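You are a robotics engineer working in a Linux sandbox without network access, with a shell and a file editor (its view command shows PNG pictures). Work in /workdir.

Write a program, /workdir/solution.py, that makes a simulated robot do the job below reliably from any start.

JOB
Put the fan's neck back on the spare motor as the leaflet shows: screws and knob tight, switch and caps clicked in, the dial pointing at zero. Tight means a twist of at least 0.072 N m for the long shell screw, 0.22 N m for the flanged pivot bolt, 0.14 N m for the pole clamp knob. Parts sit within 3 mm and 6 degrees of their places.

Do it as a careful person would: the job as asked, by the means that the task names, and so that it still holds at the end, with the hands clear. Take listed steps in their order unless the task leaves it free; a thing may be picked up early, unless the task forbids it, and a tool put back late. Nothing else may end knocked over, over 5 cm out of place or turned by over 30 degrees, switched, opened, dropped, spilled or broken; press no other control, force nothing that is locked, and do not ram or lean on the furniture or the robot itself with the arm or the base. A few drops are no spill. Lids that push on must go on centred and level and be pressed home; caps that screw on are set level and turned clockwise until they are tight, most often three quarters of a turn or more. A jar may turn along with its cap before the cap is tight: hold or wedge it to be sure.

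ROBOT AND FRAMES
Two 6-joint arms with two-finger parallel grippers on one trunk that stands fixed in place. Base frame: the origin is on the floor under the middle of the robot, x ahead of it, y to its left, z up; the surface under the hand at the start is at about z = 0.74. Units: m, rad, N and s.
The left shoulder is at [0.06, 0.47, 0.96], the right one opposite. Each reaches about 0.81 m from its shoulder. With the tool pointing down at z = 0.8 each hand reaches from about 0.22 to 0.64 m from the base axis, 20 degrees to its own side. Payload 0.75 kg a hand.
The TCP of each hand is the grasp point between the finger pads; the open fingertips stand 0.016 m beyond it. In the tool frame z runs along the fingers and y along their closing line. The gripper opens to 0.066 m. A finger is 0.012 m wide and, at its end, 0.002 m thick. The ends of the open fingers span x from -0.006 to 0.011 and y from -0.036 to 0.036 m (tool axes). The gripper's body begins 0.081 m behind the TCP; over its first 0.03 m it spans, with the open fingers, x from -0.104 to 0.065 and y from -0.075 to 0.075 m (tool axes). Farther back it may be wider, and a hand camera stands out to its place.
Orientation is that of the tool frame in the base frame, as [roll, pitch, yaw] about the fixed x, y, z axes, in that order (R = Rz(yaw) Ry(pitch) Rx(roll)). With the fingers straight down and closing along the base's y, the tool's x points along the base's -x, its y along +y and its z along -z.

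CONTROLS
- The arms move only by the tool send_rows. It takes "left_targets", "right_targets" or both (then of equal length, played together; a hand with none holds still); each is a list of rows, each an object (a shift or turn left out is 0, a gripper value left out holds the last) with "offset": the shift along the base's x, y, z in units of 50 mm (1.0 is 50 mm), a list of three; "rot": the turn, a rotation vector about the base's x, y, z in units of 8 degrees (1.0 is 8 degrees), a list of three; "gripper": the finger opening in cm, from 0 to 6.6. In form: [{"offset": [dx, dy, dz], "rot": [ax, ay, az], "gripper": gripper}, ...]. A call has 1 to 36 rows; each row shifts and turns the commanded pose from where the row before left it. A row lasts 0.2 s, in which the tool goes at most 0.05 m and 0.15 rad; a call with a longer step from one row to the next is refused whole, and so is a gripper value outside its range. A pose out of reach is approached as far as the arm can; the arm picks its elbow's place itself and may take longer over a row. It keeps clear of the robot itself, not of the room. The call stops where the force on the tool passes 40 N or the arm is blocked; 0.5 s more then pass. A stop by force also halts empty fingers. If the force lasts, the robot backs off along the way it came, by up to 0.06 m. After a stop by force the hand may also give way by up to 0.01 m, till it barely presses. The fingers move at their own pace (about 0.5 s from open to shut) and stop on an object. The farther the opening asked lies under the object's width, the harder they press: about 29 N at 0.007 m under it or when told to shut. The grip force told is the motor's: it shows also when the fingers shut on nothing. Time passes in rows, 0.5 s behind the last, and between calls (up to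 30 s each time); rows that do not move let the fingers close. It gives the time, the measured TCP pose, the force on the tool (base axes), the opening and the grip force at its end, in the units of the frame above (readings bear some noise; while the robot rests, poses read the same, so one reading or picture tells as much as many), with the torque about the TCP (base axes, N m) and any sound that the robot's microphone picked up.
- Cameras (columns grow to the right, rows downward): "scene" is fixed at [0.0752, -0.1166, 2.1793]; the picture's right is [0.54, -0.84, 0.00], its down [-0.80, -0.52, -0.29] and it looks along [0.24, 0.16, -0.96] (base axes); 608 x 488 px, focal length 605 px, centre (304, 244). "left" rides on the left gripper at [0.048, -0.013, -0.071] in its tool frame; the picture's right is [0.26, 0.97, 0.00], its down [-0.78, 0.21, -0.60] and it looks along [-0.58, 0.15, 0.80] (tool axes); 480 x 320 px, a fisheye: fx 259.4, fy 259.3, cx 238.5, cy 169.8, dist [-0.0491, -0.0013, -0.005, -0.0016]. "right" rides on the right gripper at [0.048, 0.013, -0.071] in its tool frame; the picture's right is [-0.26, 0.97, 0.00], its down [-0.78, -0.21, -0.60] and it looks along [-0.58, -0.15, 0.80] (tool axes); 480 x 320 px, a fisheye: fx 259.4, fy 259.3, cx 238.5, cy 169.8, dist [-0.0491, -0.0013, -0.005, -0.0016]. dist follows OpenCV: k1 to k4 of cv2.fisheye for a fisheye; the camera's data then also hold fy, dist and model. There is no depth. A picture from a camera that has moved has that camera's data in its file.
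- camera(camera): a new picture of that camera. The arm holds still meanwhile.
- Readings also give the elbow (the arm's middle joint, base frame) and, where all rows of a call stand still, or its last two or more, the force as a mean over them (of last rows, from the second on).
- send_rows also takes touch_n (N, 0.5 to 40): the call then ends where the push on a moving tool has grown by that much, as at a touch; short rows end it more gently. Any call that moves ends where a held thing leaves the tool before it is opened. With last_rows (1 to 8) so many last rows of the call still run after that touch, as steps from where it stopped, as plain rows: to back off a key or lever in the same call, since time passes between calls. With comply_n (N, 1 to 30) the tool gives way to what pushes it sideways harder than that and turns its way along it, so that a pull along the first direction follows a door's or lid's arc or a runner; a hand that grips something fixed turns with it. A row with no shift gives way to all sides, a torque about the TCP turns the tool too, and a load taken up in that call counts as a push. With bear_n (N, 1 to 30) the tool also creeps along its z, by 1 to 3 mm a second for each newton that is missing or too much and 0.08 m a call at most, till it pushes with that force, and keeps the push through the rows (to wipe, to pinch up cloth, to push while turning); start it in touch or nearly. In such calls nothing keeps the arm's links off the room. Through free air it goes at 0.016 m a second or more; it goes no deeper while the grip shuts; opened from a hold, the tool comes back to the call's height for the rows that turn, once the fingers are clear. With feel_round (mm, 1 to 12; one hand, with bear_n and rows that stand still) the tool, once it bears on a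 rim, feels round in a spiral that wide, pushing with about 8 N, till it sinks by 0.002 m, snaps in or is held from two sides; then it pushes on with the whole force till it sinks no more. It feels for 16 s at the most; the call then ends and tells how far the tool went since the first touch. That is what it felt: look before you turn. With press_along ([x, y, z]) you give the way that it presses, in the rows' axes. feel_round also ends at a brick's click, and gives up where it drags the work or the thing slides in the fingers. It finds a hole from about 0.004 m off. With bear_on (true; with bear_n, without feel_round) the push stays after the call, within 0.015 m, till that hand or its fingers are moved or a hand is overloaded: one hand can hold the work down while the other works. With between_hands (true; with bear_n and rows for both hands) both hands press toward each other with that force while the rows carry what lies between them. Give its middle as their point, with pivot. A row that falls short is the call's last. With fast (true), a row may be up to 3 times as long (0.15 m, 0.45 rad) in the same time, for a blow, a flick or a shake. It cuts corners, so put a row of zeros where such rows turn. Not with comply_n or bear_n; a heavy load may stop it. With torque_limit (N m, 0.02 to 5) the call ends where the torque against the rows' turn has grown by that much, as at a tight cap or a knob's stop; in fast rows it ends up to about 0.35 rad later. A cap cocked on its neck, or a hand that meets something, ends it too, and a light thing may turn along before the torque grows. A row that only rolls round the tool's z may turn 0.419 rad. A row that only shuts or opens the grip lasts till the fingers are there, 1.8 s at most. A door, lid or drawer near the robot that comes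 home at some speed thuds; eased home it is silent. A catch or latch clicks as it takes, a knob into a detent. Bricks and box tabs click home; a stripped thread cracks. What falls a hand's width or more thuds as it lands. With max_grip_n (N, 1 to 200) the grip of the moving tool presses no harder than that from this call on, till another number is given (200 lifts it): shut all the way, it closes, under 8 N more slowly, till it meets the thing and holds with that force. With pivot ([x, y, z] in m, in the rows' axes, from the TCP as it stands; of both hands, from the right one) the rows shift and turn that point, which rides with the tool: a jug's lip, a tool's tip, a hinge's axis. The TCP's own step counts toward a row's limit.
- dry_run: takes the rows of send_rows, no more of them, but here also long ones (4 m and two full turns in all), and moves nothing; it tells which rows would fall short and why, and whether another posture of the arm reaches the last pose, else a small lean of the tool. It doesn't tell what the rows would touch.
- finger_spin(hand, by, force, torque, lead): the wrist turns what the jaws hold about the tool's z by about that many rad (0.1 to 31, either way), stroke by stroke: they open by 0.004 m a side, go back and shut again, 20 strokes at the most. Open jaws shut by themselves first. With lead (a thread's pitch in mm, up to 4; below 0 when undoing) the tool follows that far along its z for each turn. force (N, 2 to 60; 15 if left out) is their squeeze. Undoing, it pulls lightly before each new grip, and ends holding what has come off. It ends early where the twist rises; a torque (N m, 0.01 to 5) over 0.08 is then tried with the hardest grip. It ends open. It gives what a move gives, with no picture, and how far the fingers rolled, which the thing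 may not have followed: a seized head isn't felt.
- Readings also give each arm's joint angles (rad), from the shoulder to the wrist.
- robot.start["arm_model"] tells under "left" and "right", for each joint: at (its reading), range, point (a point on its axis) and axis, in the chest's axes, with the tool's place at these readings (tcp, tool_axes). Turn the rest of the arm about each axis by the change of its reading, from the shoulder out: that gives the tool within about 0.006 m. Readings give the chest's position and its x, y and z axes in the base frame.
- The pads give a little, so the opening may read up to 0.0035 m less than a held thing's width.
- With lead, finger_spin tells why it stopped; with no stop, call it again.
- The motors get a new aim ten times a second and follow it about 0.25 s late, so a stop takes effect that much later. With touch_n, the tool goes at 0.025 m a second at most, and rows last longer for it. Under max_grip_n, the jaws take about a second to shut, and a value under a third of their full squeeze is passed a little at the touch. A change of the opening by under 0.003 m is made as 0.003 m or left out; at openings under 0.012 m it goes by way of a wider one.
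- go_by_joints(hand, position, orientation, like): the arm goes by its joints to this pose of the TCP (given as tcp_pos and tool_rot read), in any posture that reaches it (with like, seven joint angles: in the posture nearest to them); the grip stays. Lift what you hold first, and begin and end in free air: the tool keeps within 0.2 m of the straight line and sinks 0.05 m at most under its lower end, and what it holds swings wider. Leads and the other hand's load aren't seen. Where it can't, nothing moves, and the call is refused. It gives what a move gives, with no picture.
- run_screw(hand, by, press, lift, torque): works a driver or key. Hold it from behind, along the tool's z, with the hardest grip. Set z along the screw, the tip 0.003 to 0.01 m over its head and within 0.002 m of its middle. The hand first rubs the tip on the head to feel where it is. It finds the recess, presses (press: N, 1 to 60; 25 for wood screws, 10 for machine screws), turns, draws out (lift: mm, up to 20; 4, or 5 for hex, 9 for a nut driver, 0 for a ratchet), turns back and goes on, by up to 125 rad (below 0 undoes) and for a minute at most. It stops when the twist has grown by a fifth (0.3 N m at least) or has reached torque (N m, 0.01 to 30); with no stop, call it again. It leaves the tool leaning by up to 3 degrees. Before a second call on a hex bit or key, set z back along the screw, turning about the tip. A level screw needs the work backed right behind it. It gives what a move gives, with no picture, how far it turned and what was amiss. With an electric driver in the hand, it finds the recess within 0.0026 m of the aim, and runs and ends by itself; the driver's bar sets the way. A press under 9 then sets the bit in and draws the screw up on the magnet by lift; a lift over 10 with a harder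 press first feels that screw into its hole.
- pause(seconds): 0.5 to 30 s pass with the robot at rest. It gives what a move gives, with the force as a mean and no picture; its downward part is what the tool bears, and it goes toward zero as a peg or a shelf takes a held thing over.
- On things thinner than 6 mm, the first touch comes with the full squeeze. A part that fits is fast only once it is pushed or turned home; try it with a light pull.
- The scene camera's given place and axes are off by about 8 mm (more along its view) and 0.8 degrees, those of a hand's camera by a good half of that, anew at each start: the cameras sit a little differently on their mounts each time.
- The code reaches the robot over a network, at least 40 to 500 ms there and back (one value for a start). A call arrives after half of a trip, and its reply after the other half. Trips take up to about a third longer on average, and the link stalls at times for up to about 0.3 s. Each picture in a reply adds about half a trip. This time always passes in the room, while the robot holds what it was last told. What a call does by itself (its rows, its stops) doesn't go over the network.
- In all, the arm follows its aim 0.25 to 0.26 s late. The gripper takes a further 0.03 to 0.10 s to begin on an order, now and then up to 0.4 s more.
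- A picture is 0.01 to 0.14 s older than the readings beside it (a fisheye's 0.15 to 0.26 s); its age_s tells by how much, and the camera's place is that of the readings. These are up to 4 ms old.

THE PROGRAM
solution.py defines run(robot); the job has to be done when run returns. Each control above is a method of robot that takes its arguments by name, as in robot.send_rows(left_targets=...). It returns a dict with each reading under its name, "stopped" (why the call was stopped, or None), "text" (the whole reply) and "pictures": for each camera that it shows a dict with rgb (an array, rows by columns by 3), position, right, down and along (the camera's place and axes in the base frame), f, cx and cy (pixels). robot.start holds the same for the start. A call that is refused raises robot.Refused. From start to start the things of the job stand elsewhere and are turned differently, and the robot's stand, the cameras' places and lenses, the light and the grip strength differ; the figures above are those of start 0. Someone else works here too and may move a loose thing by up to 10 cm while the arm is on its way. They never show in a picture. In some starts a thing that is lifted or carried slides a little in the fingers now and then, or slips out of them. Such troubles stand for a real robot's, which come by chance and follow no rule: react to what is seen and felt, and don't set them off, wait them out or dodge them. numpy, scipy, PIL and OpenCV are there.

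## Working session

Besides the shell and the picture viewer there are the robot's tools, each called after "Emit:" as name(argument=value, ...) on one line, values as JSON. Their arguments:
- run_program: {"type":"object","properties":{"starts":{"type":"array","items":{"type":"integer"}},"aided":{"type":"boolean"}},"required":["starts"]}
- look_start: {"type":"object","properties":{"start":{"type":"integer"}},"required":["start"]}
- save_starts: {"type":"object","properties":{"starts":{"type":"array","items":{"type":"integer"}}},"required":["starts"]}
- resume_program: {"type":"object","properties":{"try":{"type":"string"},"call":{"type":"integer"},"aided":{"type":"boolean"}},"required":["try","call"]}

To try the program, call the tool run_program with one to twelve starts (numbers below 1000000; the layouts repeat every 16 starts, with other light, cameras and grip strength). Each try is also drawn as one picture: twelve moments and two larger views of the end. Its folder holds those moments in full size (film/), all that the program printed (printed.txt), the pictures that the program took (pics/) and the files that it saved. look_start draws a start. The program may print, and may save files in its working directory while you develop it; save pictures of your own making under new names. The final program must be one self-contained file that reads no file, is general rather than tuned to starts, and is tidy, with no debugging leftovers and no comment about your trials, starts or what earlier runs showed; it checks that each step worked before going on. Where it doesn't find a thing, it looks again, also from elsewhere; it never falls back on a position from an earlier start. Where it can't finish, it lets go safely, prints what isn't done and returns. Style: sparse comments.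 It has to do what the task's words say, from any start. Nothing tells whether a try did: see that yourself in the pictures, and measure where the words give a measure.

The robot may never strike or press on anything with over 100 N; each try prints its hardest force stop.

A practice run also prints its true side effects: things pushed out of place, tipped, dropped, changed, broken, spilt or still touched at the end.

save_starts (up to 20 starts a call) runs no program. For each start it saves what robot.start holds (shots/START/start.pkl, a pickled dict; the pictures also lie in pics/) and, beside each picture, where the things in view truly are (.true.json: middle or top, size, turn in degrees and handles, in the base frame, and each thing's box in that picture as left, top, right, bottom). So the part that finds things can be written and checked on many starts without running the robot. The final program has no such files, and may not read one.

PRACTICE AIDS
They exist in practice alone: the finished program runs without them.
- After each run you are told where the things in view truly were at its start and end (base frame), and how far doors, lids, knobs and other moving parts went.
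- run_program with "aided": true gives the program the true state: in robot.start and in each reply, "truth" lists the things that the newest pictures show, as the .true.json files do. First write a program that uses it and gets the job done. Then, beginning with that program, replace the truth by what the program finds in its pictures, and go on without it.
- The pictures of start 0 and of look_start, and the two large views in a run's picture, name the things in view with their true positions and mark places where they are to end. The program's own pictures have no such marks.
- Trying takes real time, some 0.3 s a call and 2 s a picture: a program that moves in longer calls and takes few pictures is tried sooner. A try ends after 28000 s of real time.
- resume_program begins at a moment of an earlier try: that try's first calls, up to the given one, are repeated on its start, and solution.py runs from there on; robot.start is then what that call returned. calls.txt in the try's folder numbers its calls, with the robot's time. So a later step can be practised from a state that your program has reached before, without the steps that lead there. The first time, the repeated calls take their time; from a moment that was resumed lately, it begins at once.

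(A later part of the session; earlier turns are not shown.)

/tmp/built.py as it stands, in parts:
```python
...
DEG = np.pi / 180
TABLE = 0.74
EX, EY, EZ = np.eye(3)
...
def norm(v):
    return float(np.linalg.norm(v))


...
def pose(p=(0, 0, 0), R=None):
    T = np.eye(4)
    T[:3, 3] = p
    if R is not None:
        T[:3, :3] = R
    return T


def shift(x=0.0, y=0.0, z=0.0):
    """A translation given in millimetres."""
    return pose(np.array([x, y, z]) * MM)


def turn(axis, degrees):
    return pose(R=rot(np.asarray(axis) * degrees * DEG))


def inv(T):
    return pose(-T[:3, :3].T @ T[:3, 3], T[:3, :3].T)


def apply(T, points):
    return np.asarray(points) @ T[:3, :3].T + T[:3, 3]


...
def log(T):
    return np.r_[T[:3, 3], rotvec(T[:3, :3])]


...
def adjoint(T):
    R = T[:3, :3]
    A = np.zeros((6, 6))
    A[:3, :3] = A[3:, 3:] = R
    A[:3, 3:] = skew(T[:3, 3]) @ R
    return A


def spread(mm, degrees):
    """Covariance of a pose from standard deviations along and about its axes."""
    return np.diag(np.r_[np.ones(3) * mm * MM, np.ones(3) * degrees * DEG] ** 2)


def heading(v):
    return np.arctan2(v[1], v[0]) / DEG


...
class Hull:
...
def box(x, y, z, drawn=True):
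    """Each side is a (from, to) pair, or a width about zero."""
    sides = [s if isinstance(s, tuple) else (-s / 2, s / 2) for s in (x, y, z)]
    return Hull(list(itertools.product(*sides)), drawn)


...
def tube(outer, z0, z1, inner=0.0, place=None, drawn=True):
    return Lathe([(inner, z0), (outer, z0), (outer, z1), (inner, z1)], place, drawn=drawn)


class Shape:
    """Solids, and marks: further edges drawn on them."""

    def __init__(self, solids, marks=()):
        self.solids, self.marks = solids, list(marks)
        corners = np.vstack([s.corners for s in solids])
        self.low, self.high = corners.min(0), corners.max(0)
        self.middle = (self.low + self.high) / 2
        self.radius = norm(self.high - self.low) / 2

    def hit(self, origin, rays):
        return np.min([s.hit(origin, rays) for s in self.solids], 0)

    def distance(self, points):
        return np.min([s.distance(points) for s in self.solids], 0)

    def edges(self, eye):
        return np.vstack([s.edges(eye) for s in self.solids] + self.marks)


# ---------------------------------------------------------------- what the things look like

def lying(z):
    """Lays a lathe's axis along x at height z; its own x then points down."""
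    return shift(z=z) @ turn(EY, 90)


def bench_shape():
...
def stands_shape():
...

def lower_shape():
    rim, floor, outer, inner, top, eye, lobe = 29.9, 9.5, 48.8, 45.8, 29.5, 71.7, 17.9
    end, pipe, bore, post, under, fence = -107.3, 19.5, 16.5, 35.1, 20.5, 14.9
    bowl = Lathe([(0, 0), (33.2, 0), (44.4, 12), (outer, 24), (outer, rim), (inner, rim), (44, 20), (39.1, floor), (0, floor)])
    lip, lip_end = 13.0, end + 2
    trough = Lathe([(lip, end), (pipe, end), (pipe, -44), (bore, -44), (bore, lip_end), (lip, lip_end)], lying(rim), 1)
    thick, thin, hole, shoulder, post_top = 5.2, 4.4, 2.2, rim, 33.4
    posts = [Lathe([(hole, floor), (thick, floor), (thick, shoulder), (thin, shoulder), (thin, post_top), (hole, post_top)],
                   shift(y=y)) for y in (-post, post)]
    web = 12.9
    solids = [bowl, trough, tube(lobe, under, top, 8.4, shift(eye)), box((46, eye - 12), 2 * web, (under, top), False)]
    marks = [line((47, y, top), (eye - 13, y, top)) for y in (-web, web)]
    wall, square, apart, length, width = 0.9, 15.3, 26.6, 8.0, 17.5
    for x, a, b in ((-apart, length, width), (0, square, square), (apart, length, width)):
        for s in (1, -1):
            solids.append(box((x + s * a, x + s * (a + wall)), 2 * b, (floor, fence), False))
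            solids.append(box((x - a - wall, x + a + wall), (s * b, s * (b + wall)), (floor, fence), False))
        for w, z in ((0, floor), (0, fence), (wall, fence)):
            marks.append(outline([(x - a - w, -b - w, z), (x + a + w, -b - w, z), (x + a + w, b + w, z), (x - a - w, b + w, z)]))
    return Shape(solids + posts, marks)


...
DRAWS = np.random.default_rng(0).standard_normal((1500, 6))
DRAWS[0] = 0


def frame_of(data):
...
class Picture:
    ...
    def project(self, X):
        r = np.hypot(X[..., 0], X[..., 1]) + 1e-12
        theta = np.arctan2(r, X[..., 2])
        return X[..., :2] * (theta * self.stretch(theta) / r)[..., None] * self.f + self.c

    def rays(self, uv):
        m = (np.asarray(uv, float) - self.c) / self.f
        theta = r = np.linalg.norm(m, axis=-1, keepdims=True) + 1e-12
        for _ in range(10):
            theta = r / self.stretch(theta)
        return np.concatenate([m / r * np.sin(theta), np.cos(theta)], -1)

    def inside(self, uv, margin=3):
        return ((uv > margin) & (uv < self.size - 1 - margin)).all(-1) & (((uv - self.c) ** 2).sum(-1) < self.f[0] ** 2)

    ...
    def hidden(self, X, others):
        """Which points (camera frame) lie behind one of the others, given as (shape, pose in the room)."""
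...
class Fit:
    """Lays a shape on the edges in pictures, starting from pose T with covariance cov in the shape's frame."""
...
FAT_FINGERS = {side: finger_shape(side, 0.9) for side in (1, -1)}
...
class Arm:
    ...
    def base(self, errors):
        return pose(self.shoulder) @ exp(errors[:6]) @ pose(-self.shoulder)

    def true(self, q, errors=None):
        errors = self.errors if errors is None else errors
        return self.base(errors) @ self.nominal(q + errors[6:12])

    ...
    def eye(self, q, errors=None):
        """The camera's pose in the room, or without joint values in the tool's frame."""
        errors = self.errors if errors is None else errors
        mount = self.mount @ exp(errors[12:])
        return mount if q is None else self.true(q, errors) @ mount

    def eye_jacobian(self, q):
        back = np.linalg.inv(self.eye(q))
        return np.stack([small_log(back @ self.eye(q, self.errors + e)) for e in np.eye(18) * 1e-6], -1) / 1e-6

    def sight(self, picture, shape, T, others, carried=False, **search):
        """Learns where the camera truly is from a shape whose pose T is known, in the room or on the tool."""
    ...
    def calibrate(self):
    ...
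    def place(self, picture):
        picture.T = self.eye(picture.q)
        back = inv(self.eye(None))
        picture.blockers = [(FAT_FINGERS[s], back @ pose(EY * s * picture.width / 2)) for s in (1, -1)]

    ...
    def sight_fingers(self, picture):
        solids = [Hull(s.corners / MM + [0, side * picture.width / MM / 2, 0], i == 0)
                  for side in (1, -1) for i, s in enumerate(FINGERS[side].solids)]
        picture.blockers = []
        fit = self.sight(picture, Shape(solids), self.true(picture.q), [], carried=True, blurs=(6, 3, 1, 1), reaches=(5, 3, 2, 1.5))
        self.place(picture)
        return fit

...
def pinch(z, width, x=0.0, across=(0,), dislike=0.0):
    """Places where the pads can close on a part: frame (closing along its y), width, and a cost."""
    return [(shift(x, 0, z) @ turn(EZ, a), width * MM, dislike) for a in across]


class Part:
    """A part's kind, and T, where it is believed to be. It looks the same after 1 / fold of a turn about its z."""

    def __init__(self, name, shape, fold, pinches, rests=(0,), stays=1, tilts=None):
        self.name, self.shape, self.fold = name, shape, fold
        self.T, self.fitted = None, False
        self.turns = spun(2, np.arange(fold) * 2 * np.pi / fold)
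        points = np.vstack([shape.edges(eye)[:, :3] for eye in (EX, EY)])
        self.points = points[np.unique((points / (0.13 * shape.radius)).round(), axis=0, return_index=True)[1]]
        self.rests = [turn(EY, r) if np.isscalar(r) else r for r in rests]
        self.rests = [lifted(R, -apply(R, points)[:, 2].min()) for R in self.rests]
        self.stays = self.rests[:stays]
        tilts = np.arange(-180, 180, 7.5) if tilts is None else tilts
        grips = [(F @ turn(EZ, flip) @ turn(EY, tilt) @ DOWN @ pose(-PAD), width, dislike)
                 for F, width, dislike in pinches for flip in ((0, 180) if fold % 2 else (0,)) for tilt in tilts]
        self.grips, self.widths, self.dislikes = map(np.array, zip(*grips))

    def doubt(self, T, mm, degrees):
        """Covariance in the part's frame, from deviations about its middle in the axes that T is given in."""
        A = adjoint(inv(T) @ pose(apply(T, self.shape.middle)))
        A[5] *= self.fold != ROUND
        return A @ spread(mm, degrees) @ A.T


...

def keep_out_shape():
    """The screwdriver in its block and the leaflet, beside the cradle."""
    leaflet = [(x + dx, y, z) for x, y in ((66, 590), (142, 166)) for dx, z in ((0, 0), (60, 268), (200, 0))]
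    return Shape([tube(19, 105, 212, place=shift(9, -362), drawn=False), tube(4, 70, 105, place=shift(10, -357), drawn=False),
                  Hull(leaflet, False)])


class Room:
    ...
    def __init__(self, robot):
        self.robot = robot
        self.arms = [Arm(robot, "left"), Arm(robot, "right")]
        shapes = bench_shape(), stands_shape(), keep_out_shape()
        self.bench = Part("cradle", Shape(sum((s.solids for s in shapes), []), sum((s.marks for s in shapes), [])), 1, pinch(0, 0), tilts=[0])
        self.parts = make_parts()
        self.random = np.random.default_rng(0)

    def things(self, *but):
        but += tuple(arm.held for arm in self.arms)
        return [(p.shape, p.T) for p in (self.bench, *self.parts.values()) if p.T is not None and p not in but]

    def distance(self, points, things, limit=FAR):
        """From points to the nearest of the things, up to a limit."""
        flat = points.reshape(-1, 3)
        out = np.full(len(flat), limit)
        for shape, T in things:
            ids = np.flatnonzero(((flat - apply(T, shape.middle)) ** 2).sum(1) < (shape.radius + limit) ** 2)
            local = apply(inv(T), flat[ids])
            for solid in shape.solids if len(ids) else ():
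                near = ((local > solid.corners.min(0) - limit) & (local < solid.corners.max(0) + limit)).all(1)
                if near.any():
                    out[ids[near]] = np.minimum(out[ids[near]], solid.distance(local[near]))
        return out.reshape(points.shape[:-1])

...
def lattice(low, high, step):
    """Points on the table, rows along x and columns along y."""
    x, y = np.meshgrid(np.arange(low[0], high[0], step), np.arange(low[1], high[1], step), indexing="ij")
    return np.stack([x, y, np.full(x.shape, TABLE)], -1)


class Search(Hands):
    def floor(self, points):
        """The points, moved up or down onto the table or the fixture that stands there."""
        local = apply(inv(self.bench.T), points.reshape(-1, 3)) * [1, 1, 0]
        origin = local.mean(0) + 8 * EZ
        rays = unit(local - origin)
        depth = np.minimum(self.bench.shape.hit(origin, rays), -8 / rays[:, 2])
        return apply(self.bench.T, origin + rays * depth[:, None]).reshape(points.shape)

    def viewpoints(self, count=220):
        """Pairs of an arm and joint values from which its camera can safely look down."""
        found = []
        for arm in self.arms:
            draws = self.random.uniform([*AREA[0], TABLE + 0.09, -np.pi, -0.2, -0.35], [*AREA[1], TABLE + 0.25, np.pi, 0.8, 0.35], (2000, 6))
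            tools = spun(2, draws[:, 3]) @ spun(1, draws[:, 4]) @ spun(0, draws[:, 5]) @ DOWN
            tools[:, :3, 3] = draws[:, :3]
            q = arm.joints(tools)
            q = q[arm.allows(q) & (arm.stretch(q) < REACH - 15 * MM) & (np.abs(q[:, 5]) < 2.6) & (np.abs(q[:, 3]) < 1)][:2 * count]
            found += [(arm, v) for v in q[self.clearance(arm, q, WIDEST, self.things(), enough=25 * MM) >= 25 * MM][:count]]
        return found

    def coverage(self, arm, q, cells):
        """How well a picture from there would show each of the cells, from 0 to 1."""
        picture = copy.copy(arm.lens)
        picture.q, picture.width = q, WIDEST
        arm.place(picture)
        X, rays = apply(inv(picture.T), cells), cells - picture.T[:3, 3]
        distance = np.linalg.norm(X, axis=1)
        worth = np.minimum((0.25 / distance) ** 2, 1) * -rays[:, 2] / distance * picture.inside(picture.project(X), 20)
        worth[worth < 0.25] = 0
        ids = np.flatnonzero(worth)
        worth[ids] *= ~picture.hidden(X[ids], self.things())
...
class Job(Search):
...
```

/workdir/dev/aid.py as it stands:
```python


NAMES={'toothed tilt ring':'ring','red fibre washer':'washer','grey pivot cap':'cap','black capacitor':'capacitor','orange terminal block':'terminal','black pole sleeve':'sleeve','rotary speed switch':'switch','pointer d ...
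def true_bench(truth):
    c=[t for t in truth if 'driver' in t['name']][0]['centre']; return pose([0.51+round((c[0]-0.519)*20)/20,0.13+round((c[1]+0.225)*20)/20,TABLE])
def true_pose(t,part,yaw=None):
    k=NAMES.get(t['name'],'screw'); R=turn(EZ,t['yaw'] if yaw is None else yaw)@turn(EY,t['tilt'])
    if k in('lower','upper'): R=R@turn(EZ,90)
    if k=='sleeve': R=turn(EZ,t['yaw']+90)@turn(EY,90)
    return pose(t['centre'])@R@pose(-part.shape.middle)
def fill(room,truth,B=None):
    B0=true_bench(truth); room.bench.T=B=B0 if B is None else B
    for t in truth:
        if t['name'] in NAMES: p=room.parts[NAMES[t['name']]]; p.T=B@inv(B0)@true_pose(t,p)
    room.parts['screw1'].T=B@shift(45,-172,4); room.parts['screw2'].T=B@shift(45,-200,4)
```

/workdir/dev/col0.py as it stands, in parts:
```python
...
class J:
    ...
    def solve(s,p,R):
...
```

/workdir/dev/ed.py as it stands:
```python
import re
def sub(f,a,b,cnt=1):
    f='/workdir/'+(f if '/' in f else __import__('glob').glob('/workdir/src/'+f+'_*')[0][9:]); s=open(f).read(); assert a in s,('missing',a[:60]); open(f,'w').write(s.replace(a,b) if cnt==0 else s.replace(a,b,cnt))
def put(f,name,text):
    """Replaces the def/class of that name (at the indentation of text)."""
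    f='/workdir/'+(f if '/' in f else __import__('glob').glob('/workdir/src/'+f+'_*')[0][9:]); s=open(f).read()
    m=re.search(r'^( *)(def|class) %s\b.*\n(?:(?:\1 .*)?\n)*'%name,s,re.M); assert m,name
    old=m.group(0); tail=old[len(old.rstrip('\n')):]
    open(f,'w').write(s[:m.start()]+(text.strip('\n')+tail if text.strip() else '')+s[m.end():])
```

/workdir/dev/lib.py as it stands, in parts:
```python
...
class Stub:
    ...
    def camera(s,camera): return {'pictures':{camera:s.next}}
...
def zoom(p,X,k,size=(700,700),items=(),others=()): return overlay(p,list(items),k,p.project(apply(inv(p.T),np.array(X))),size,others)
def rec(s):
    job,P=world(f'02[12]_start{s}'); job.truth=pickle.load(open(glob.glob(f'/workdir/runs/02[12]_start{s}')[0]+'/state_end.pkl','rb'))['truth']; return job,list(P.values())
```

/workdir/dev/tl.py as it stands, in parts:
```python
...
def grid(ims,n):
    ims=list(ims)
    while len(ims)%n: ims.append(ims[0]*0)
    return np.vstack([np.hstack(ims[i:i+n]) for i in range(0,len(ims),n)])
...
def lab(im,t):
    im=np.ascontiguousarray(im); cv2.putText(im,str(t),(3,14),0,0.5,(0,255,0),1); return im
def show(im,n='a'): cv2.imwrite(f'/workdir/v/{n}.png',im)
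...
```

View /workdir/v/a.png

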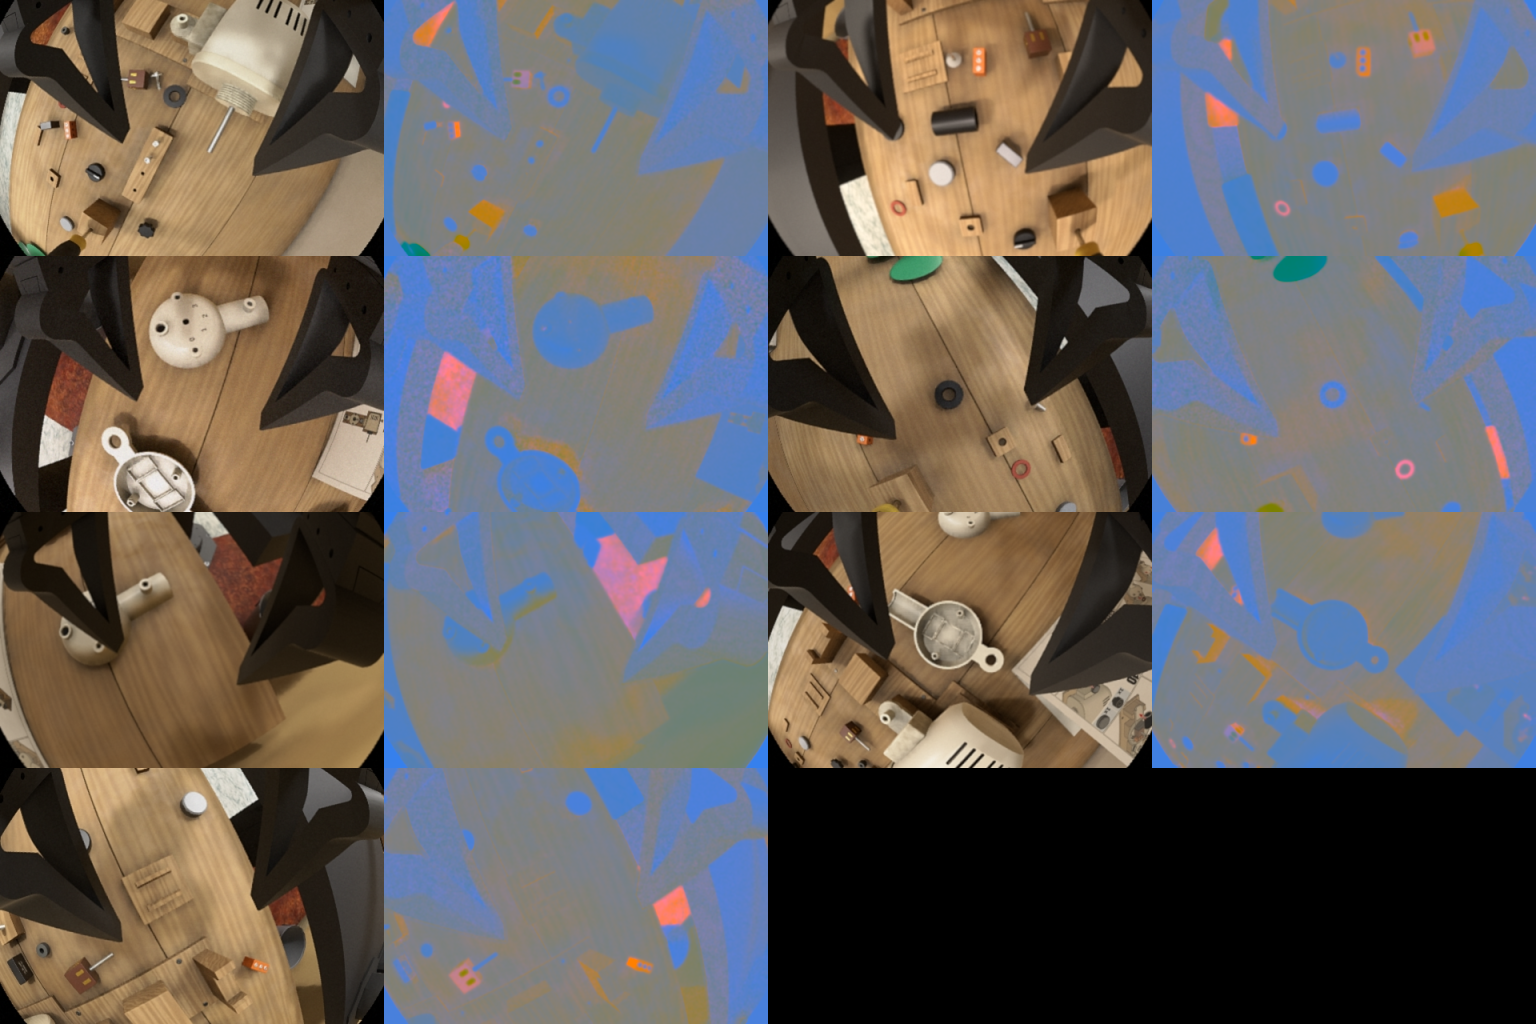

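```bash
cd /workdir/dev; export OMP_NUM_THREADS=1 OPENBLAS_NUM_THREADS=1; python - <<'E'
from ed import *
put('a','Shape','''
class Shape:
    """Solids, and marks: further edges drawn on them."""

    def __init__(self, solids, marks=()):
        self.solids, self.marks = solids, list(marks)
        self.lows, self.highs = np.array([(s.corners.min(0), s.corners.max(0)) for s in solids]).transpose(1, 0, 2)
        self.low, self.high = self.lows.min(0), self.highs.max(0)
        self.middle = (self.low + self.high) / 2
        self.radius = norm(self.high - self.low) / 2

    def hit(self, origin, rays):
        middles, sizes = (self.lows + self.highs) / 2 - origin, (self.highs - self.lows) / 2
        passing = np.maximum(middles @ rays.T, 0) ** 2 > (middles ** 2 - sizes ** 2).sum(1)[:, None]
        depth = np.full(len(rays), np.inf)
        for solid, ids in zip(self.solids, map(np.flatnonzero, passing)):
            if len(ids):
                depth[ids] = np.minimum(depth[ids], solid.hit(origin, rays[ids]))
        return depth

    def distance(self, points):
        return np.min([s.distance(points) for s in self.solids], 0)

    def edges(self, eye):
        return np.vstack([s.edges(eye) for s in self.solids] + self.marks)
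''')
sub('b','def lower_shape():','''def surroundings_shape():
    """The screwdriver in its block, the walls, and the other fan with its propeller and leaflet."""
    return Shape([
        tube(19, 105, 212, place=shift(9, -362), drawn=False),
        tube(4, 70, 105, place=shift(10, -357), drawn=False),
        box((-500, 500), (645, 800), (0, 900), False),
        box((385, 500), (-1300, 800), (0, 900), False),
        tube(105, 0, 36, place=shift(-142, -746), drawn=False),
        box((-290, 200), (-1300, -905), (0, 450), False),
        Hull([(x, y, z) for y in (-1100, -675) for x, z in ((175, 0), (310, 270), (385, 270), (385, 0))], False),
    ])


def leaflet_shape():
    return Shape([Hull([(x, y, z) for y in (-210, 210) for x, z in ((-96.5, 0), (35, 266), (96.5, 266), (96.5, 0))])])


def lower_shape():''')
put('f','keep_out_shape','')
sub('f','''        shapes = bench_shape(), stands_shape(), keep_out_shape()
        self.bench = Part("cradle", Shape(sum((s.solids for s in shapes), []), sum((s.marks for s in shapes), [])), 1, pinch(0, 0), tilts=[0])
''','''        shapes = bench_shape(), stands_shape(), surroundings_shape()
        self.bench = Thing(Shape(sum((s.solids for s in shapes), []), sum((s.marks for s in shapes), [])))
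        self.leaflet = Thing(leaflet_shape())
        self.trunk = Thing(Shape([box((-150, 155), 1210, (700, 805))]), np.eye(4))
''')
sub('f','(self.bench, *self.parts.values())','(self.bench, self.leaflet, self.trunk, *self.parts.values())')
sub('f','''            for solid in shape.solids if len(ids) else ():
                near = ((local > solid.corners.min(0) - limit) & (local < solid.corners.max(0) + limit)).all(1)
                if near.any():
                    out[ids[near]] = np.minimum(out[ids[near]], solid.distance(local[near]))
''','''            close = (local.max(0, initial=-9) > shape.lows - limit) & (local.min(0, initial=9) < shape.highs + limit)
            for i in np.flatnonzero(close.all(1)):
                near = ((local > shape.lows[i] - limit) & (local < shape.highs[i] + limit)).all(1)
                if near.any():
                    out[ids[near]] = np.minimum(out[ids[near]], shape.solids[i].distance(local[near]))
''')
sub('e','''class Part:
    """A part's kind, and T, where it is believed to be. It looks the same after 1 / fold of a turn about its z."""
''','''class Thing:
    """A shape, and T, where it is believed to be."""

    def __init__(self, shape, T=None):
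        self.shape, self.T = shape, T


class Part(Thing):
    """A loose part. It looks the same after 1 / fold of a turn about its z."""
''')
sub('e','''        self.name, self.shape, self.fold = name, shape, fold
        self.T, self.fitted = None, False
''','''        super().__init__(shape)
        self.name, self.fold, self.fitted = name, fold, False
''')
put('d','sight','''
    def compare(self, picture, shape, T, others, carried=False, **search):
        """Fits a shape whose pose T is known, in the room or on the tool, within the doubt about the camera."""
        A, J = adjoint(inv(T) @ picture.T), self.eye_jacobian(None if carried else picture.q)
        return Fit(shape, T, A @ (2 * J @ self.doubt @ J.T + spread(0.4, 0.12)) @ A.T, [picture], others, **search)

    def learn(self, picture, T, fit, carried=False):
        """Takes a good fit as a measurement of where the camera truly is."""
        if fit.count < 60 or fit.score < 0.27:
            return False
        q, A = None if carried else picture.q, adjoint(inv(fit.T) @ picture.T)
        information = 0.3 * A.T @ fit.information @ A
        information = np.linalg.solve(np.eye(6) + information @ spread(0.15, 0.05), information)
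        self.sightings.append((q, self.eye(q) @ inv(picture.T) @ T @ inv(fit.T) @ picture.T, information))
        self.calibrate()
        self.place(picture)
        return True

    def recentre(self):
        """Shifts and turns all sightings so that the arm's base stands at its own place; returns that change."""
        change = inv(self.base(self.errors * np.isin(range(18), (0, 1, 5))))
        self.sightings = [(q, T if q is None else change @ T, information) for q, T, information in self.sightings]
        self.calibrate()
        return change
''')
sub('d','''        fit = self.sight(picture, Shape(solids), self.true(picture.q), [], carried=True, blurs=(6, 3, 1, 1), reaches=(5, 3, 2, 1.5))
''','''        fit = self.compare(picture, Shape(solids), self.true(picture.q), [], carried=True, **WIDE_SEARCH)
        self.learn(picture, self.true(picture.q), fit, carried=True)
''')
sub('c','DRAWS[0] = 0\n','DRAWS[0] = 0\nWIDE_SEARCH = dict(blurs=(8, 4, 2, 1), reaches=(5, 3, 2, 1.5))\n')
put('g','look','''
    def sight_bench(self, picture):
        arm = picture.arm
        arm.place(picture)
        search = WIDE_SEARCH if len(arm.sightings) < 7 else {}
        return arm.learn(picture, self.bench.T, arm.compare(picture, self.bench.shape, self.bench.T, self.things(self.bench), **search))

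    def look(self, arm):
        picture = arm.picture()
        if arm.held is not None:
            picture.blockers.append((arm.held.shape, inv(arm.eye(None)) @ arm.grasp))
        self.sight_bench(picture)
        return picture
''')
sub('d','''        picture.blockers = [(FAT_FINGERS[s], back @ pose(EY * s * picture.width / 2)) for s in (1, -1)]''','''        picture.blockers[:2] = [(FAT_FINGERS[s], back @ pose(EY * s * picture.width / 2)) for s in (1, -1)]''')
sub('h','class Search(Hands):\n','''class Search(Hands):
    def register(self, arm, pictures):
        """Finds the cradle in an arm's first pictures and calibrates the arm on it; tells whether they agree."""
        if self.bench.T is None:
            guesses = [pose(p) for p in lattice((0.43, -0.02), (0.56, 0.41), 0.06).reshape(-1, 3)]
        else:
            guesses = [self.bench.T @ shift(x, y) for x, y in ((0, 0), (30, 0), (-30, 0), (0, 30), (0, -30))]
        for yaw in (0, -12, 12, -24, 24):
            fits = [(arm.compare(p, self.bench.shape, T @ turn(EZ, yaw), [], **WIDE_SEARCH), p) for p in pictures for T in guesses]
            fit, best = max(fits, key=lambda found: (found[0].score - 0.2) * found[0].count ** 0.5)
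            note("register", fit.score, fit.count, np.array(sorted([f.score * 100 for f, _ in fits if f.count > 100])[::-1]))
            if fit.score > 0.3 and fit.count > 150:
                break
        else:
            return False
        first = self.bench.T is None
        if first:
            self.bench.T = pose([*fit.T[:2, 3], TABLE]) @ turn(EZ, heading(fit.T[:3, 0]))
        agreed = arm.learn(best, self.bench.T, fit) + sum(self.sight_bench(p) for p in pictures if p is not best)
        for _ in range(3 * first):
            self.bench.T = arm.recentre() @ self.bench.T
        return agreed >= 3

''')
E
cat > p7.py <<'E'
from lib import *
def note(*a):
    if a[0]=='register': print('  %.2f %d'%a[1:3],a[3].astype(int)[:14],end='')
for s in map(int,sys.argv[1:]):
    ref,R=rec(s); job=Job(ref.robot); t=time.time(); print(s,end='')
    for i,arm in enumerate(job.arms):
        P=[copy.copy(p) for p in R[4*i:4*i+4]]
        for p in P: p.arm=arm; p.blockers=[]; arm.place(p)
        for p in P[:2]: arm.place(p); arm.sight_fingers(p)
        ok=job.register(arm,P); D=ref.bench.T@inv(job.bench.T)
        e=np.array([log(inv(p.T)@D@arm.eye(p.q)) for p in R if p.arm.side==arm.side])
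        print(' ',ok,len(arm.sightings),'err %.1f mm %.2f deg'%(np.linalg.norm(e[:,:3],axis=1).max()*1e3,np.linalg.norm(e[:,3:],axis=1).max()/DEG))
    print('   bench',(job.bench.T[:2,3]-ref.bench.T[:2,3])*1e3,'%.1f'%heading(job.bench.T[:3,0]),'%.0fs'%(time.time()-t))
E
python p7.py 32 33 34 35 36 37 38 39 > /tmp/o1 & python p7.py 40 41 42 43 44 45 46 47 > /tmp/o2; wait; cat /tmp/o1 /tmp/o2
```

```text
32  True 6 err 2.1 mm 0.42 deg
  True 6 err 6.6 mm 0.90 deg
   bench [ 0.87 -2.9 ] -0.0 7s
33  True 5 err 2.9 mm 0.52 deg
  True 6 err 13.5 mm 1.14 deg
   bench [3.66 0.81] 0.2 8s
34  True 6 err 2.5 mm 0.60 deg
  True 6 err 4.8 mm 0.41 deg
   bench [1.19 5.4 ] 0.7 7s
35  True 6 err 4.5 mm 0.70 deg
  True 6 err 11.9 mm 1.61 deg
   bench [-0.92  6.14] 0.4 7s
36  True 6 err 3.9 mm 0.76 deg
  True 6 err 5.8 mm 0.66 deg
   bench [-11.56 -21.85] -2.3 7s
37  True 5 err 15.9 mm 1.64 deg
  True 6 err 6.5 mm 0.54 deg
   bench [1.54 1.54] 1.2 8s
38  True 6 err 7.2 mm 1.07 deg
  True 6 err 3.9 mm 0.47 deg
   bench [11.54  3.23] 0.8 7s
39  True 6 err 4.7 mm 0.51 deg
  True 6 err 4.5 mm 0.33 deg
   bench [ 0.59 11.67] 0.8 7s
40  True 6 err 3.4 mm 0.50 deg
  True 6 err 2.7 mm 0.75 deg
   bench [-12.43  -8.91] -0.5 7s
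41  True 6 err 1.6 mm 0.15 deg
  True 6 err 1.1 mm 0.20 deg
   bench [-5.16 -0.31] -0.1 8s
42  True 6 err 6.1 mm 0.65 deg
  True 6 err 4.3 mm 0.59 deg
   bench [-0.8  -2.21] 0.2 7s
43  True 6 err 2.4 mm 0.19 deg
  True 6 err 1.2 mm 0.08 deg
   bench [8.08 8.19] 0.9 8s
44  True 6 err 1.7 mm 0.23 deg
  True 6 err 2.2 mm 0.38 deg
   bench [13.39  3.98] 0.6 7s
45  True 6 err 5.0 mm 0.74 deg
  True 6 err 1.9 mm 0.56 deg
   bench [-9.11 -2.38] 0.2 8s
46  True 6 err 2.4 mm 0.49 deg
  True 6 err 2.4 mm 0.45 deg
   bench [4.1  1.19] 0.2 7s
47  True 6 err 2.9 mm 0.68 deg
  True 6 err 2.2 mm 0.17 deg
   bench [ 4.38 -5.59] -0.5 7s
```

```bash
cd /workdir/dev; export OMP_NUM_THREADS=1 OPENBLAS_NUM_THREADS=1; cat > p8.py <<'E'
from lib import *
ims=[]
for s in range(32,48):
    job,P=rec(s); fixed=job.things()
    for t in job.truth:
        k=NAMES.get(t['name'])
        if (k=='knob' and s in(32,33,38,43,39)) or (k=='bolt' and s in(33,37,39,44,45)) or (k=='washer' and s==37) or (k=='dial' and s in(33,35,40,45)) or (k in('ring','cap','switch','bush','terminal','capacitor') and s==33):
            X=np.array(t['centre']); V=[p for p in P if p.inside(p.project(apply(inv(p.T),X)),30) and not p.hidden(apply(inv(p.T),X[None]+[0,0,.005]),fixed)[0]]; V.sort(key=lambda p:norm(p.T[:3,3]-X))
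            ims+=[lab(zoom(p,X,norm(p.T[:3,3]-X)*14,(230,230)),'%d %s %s'%(s,k,t['tilt'])) for p in V[:2]]
show(grid(ims,6))
E
python p8.py
```

```text
(no output)
```

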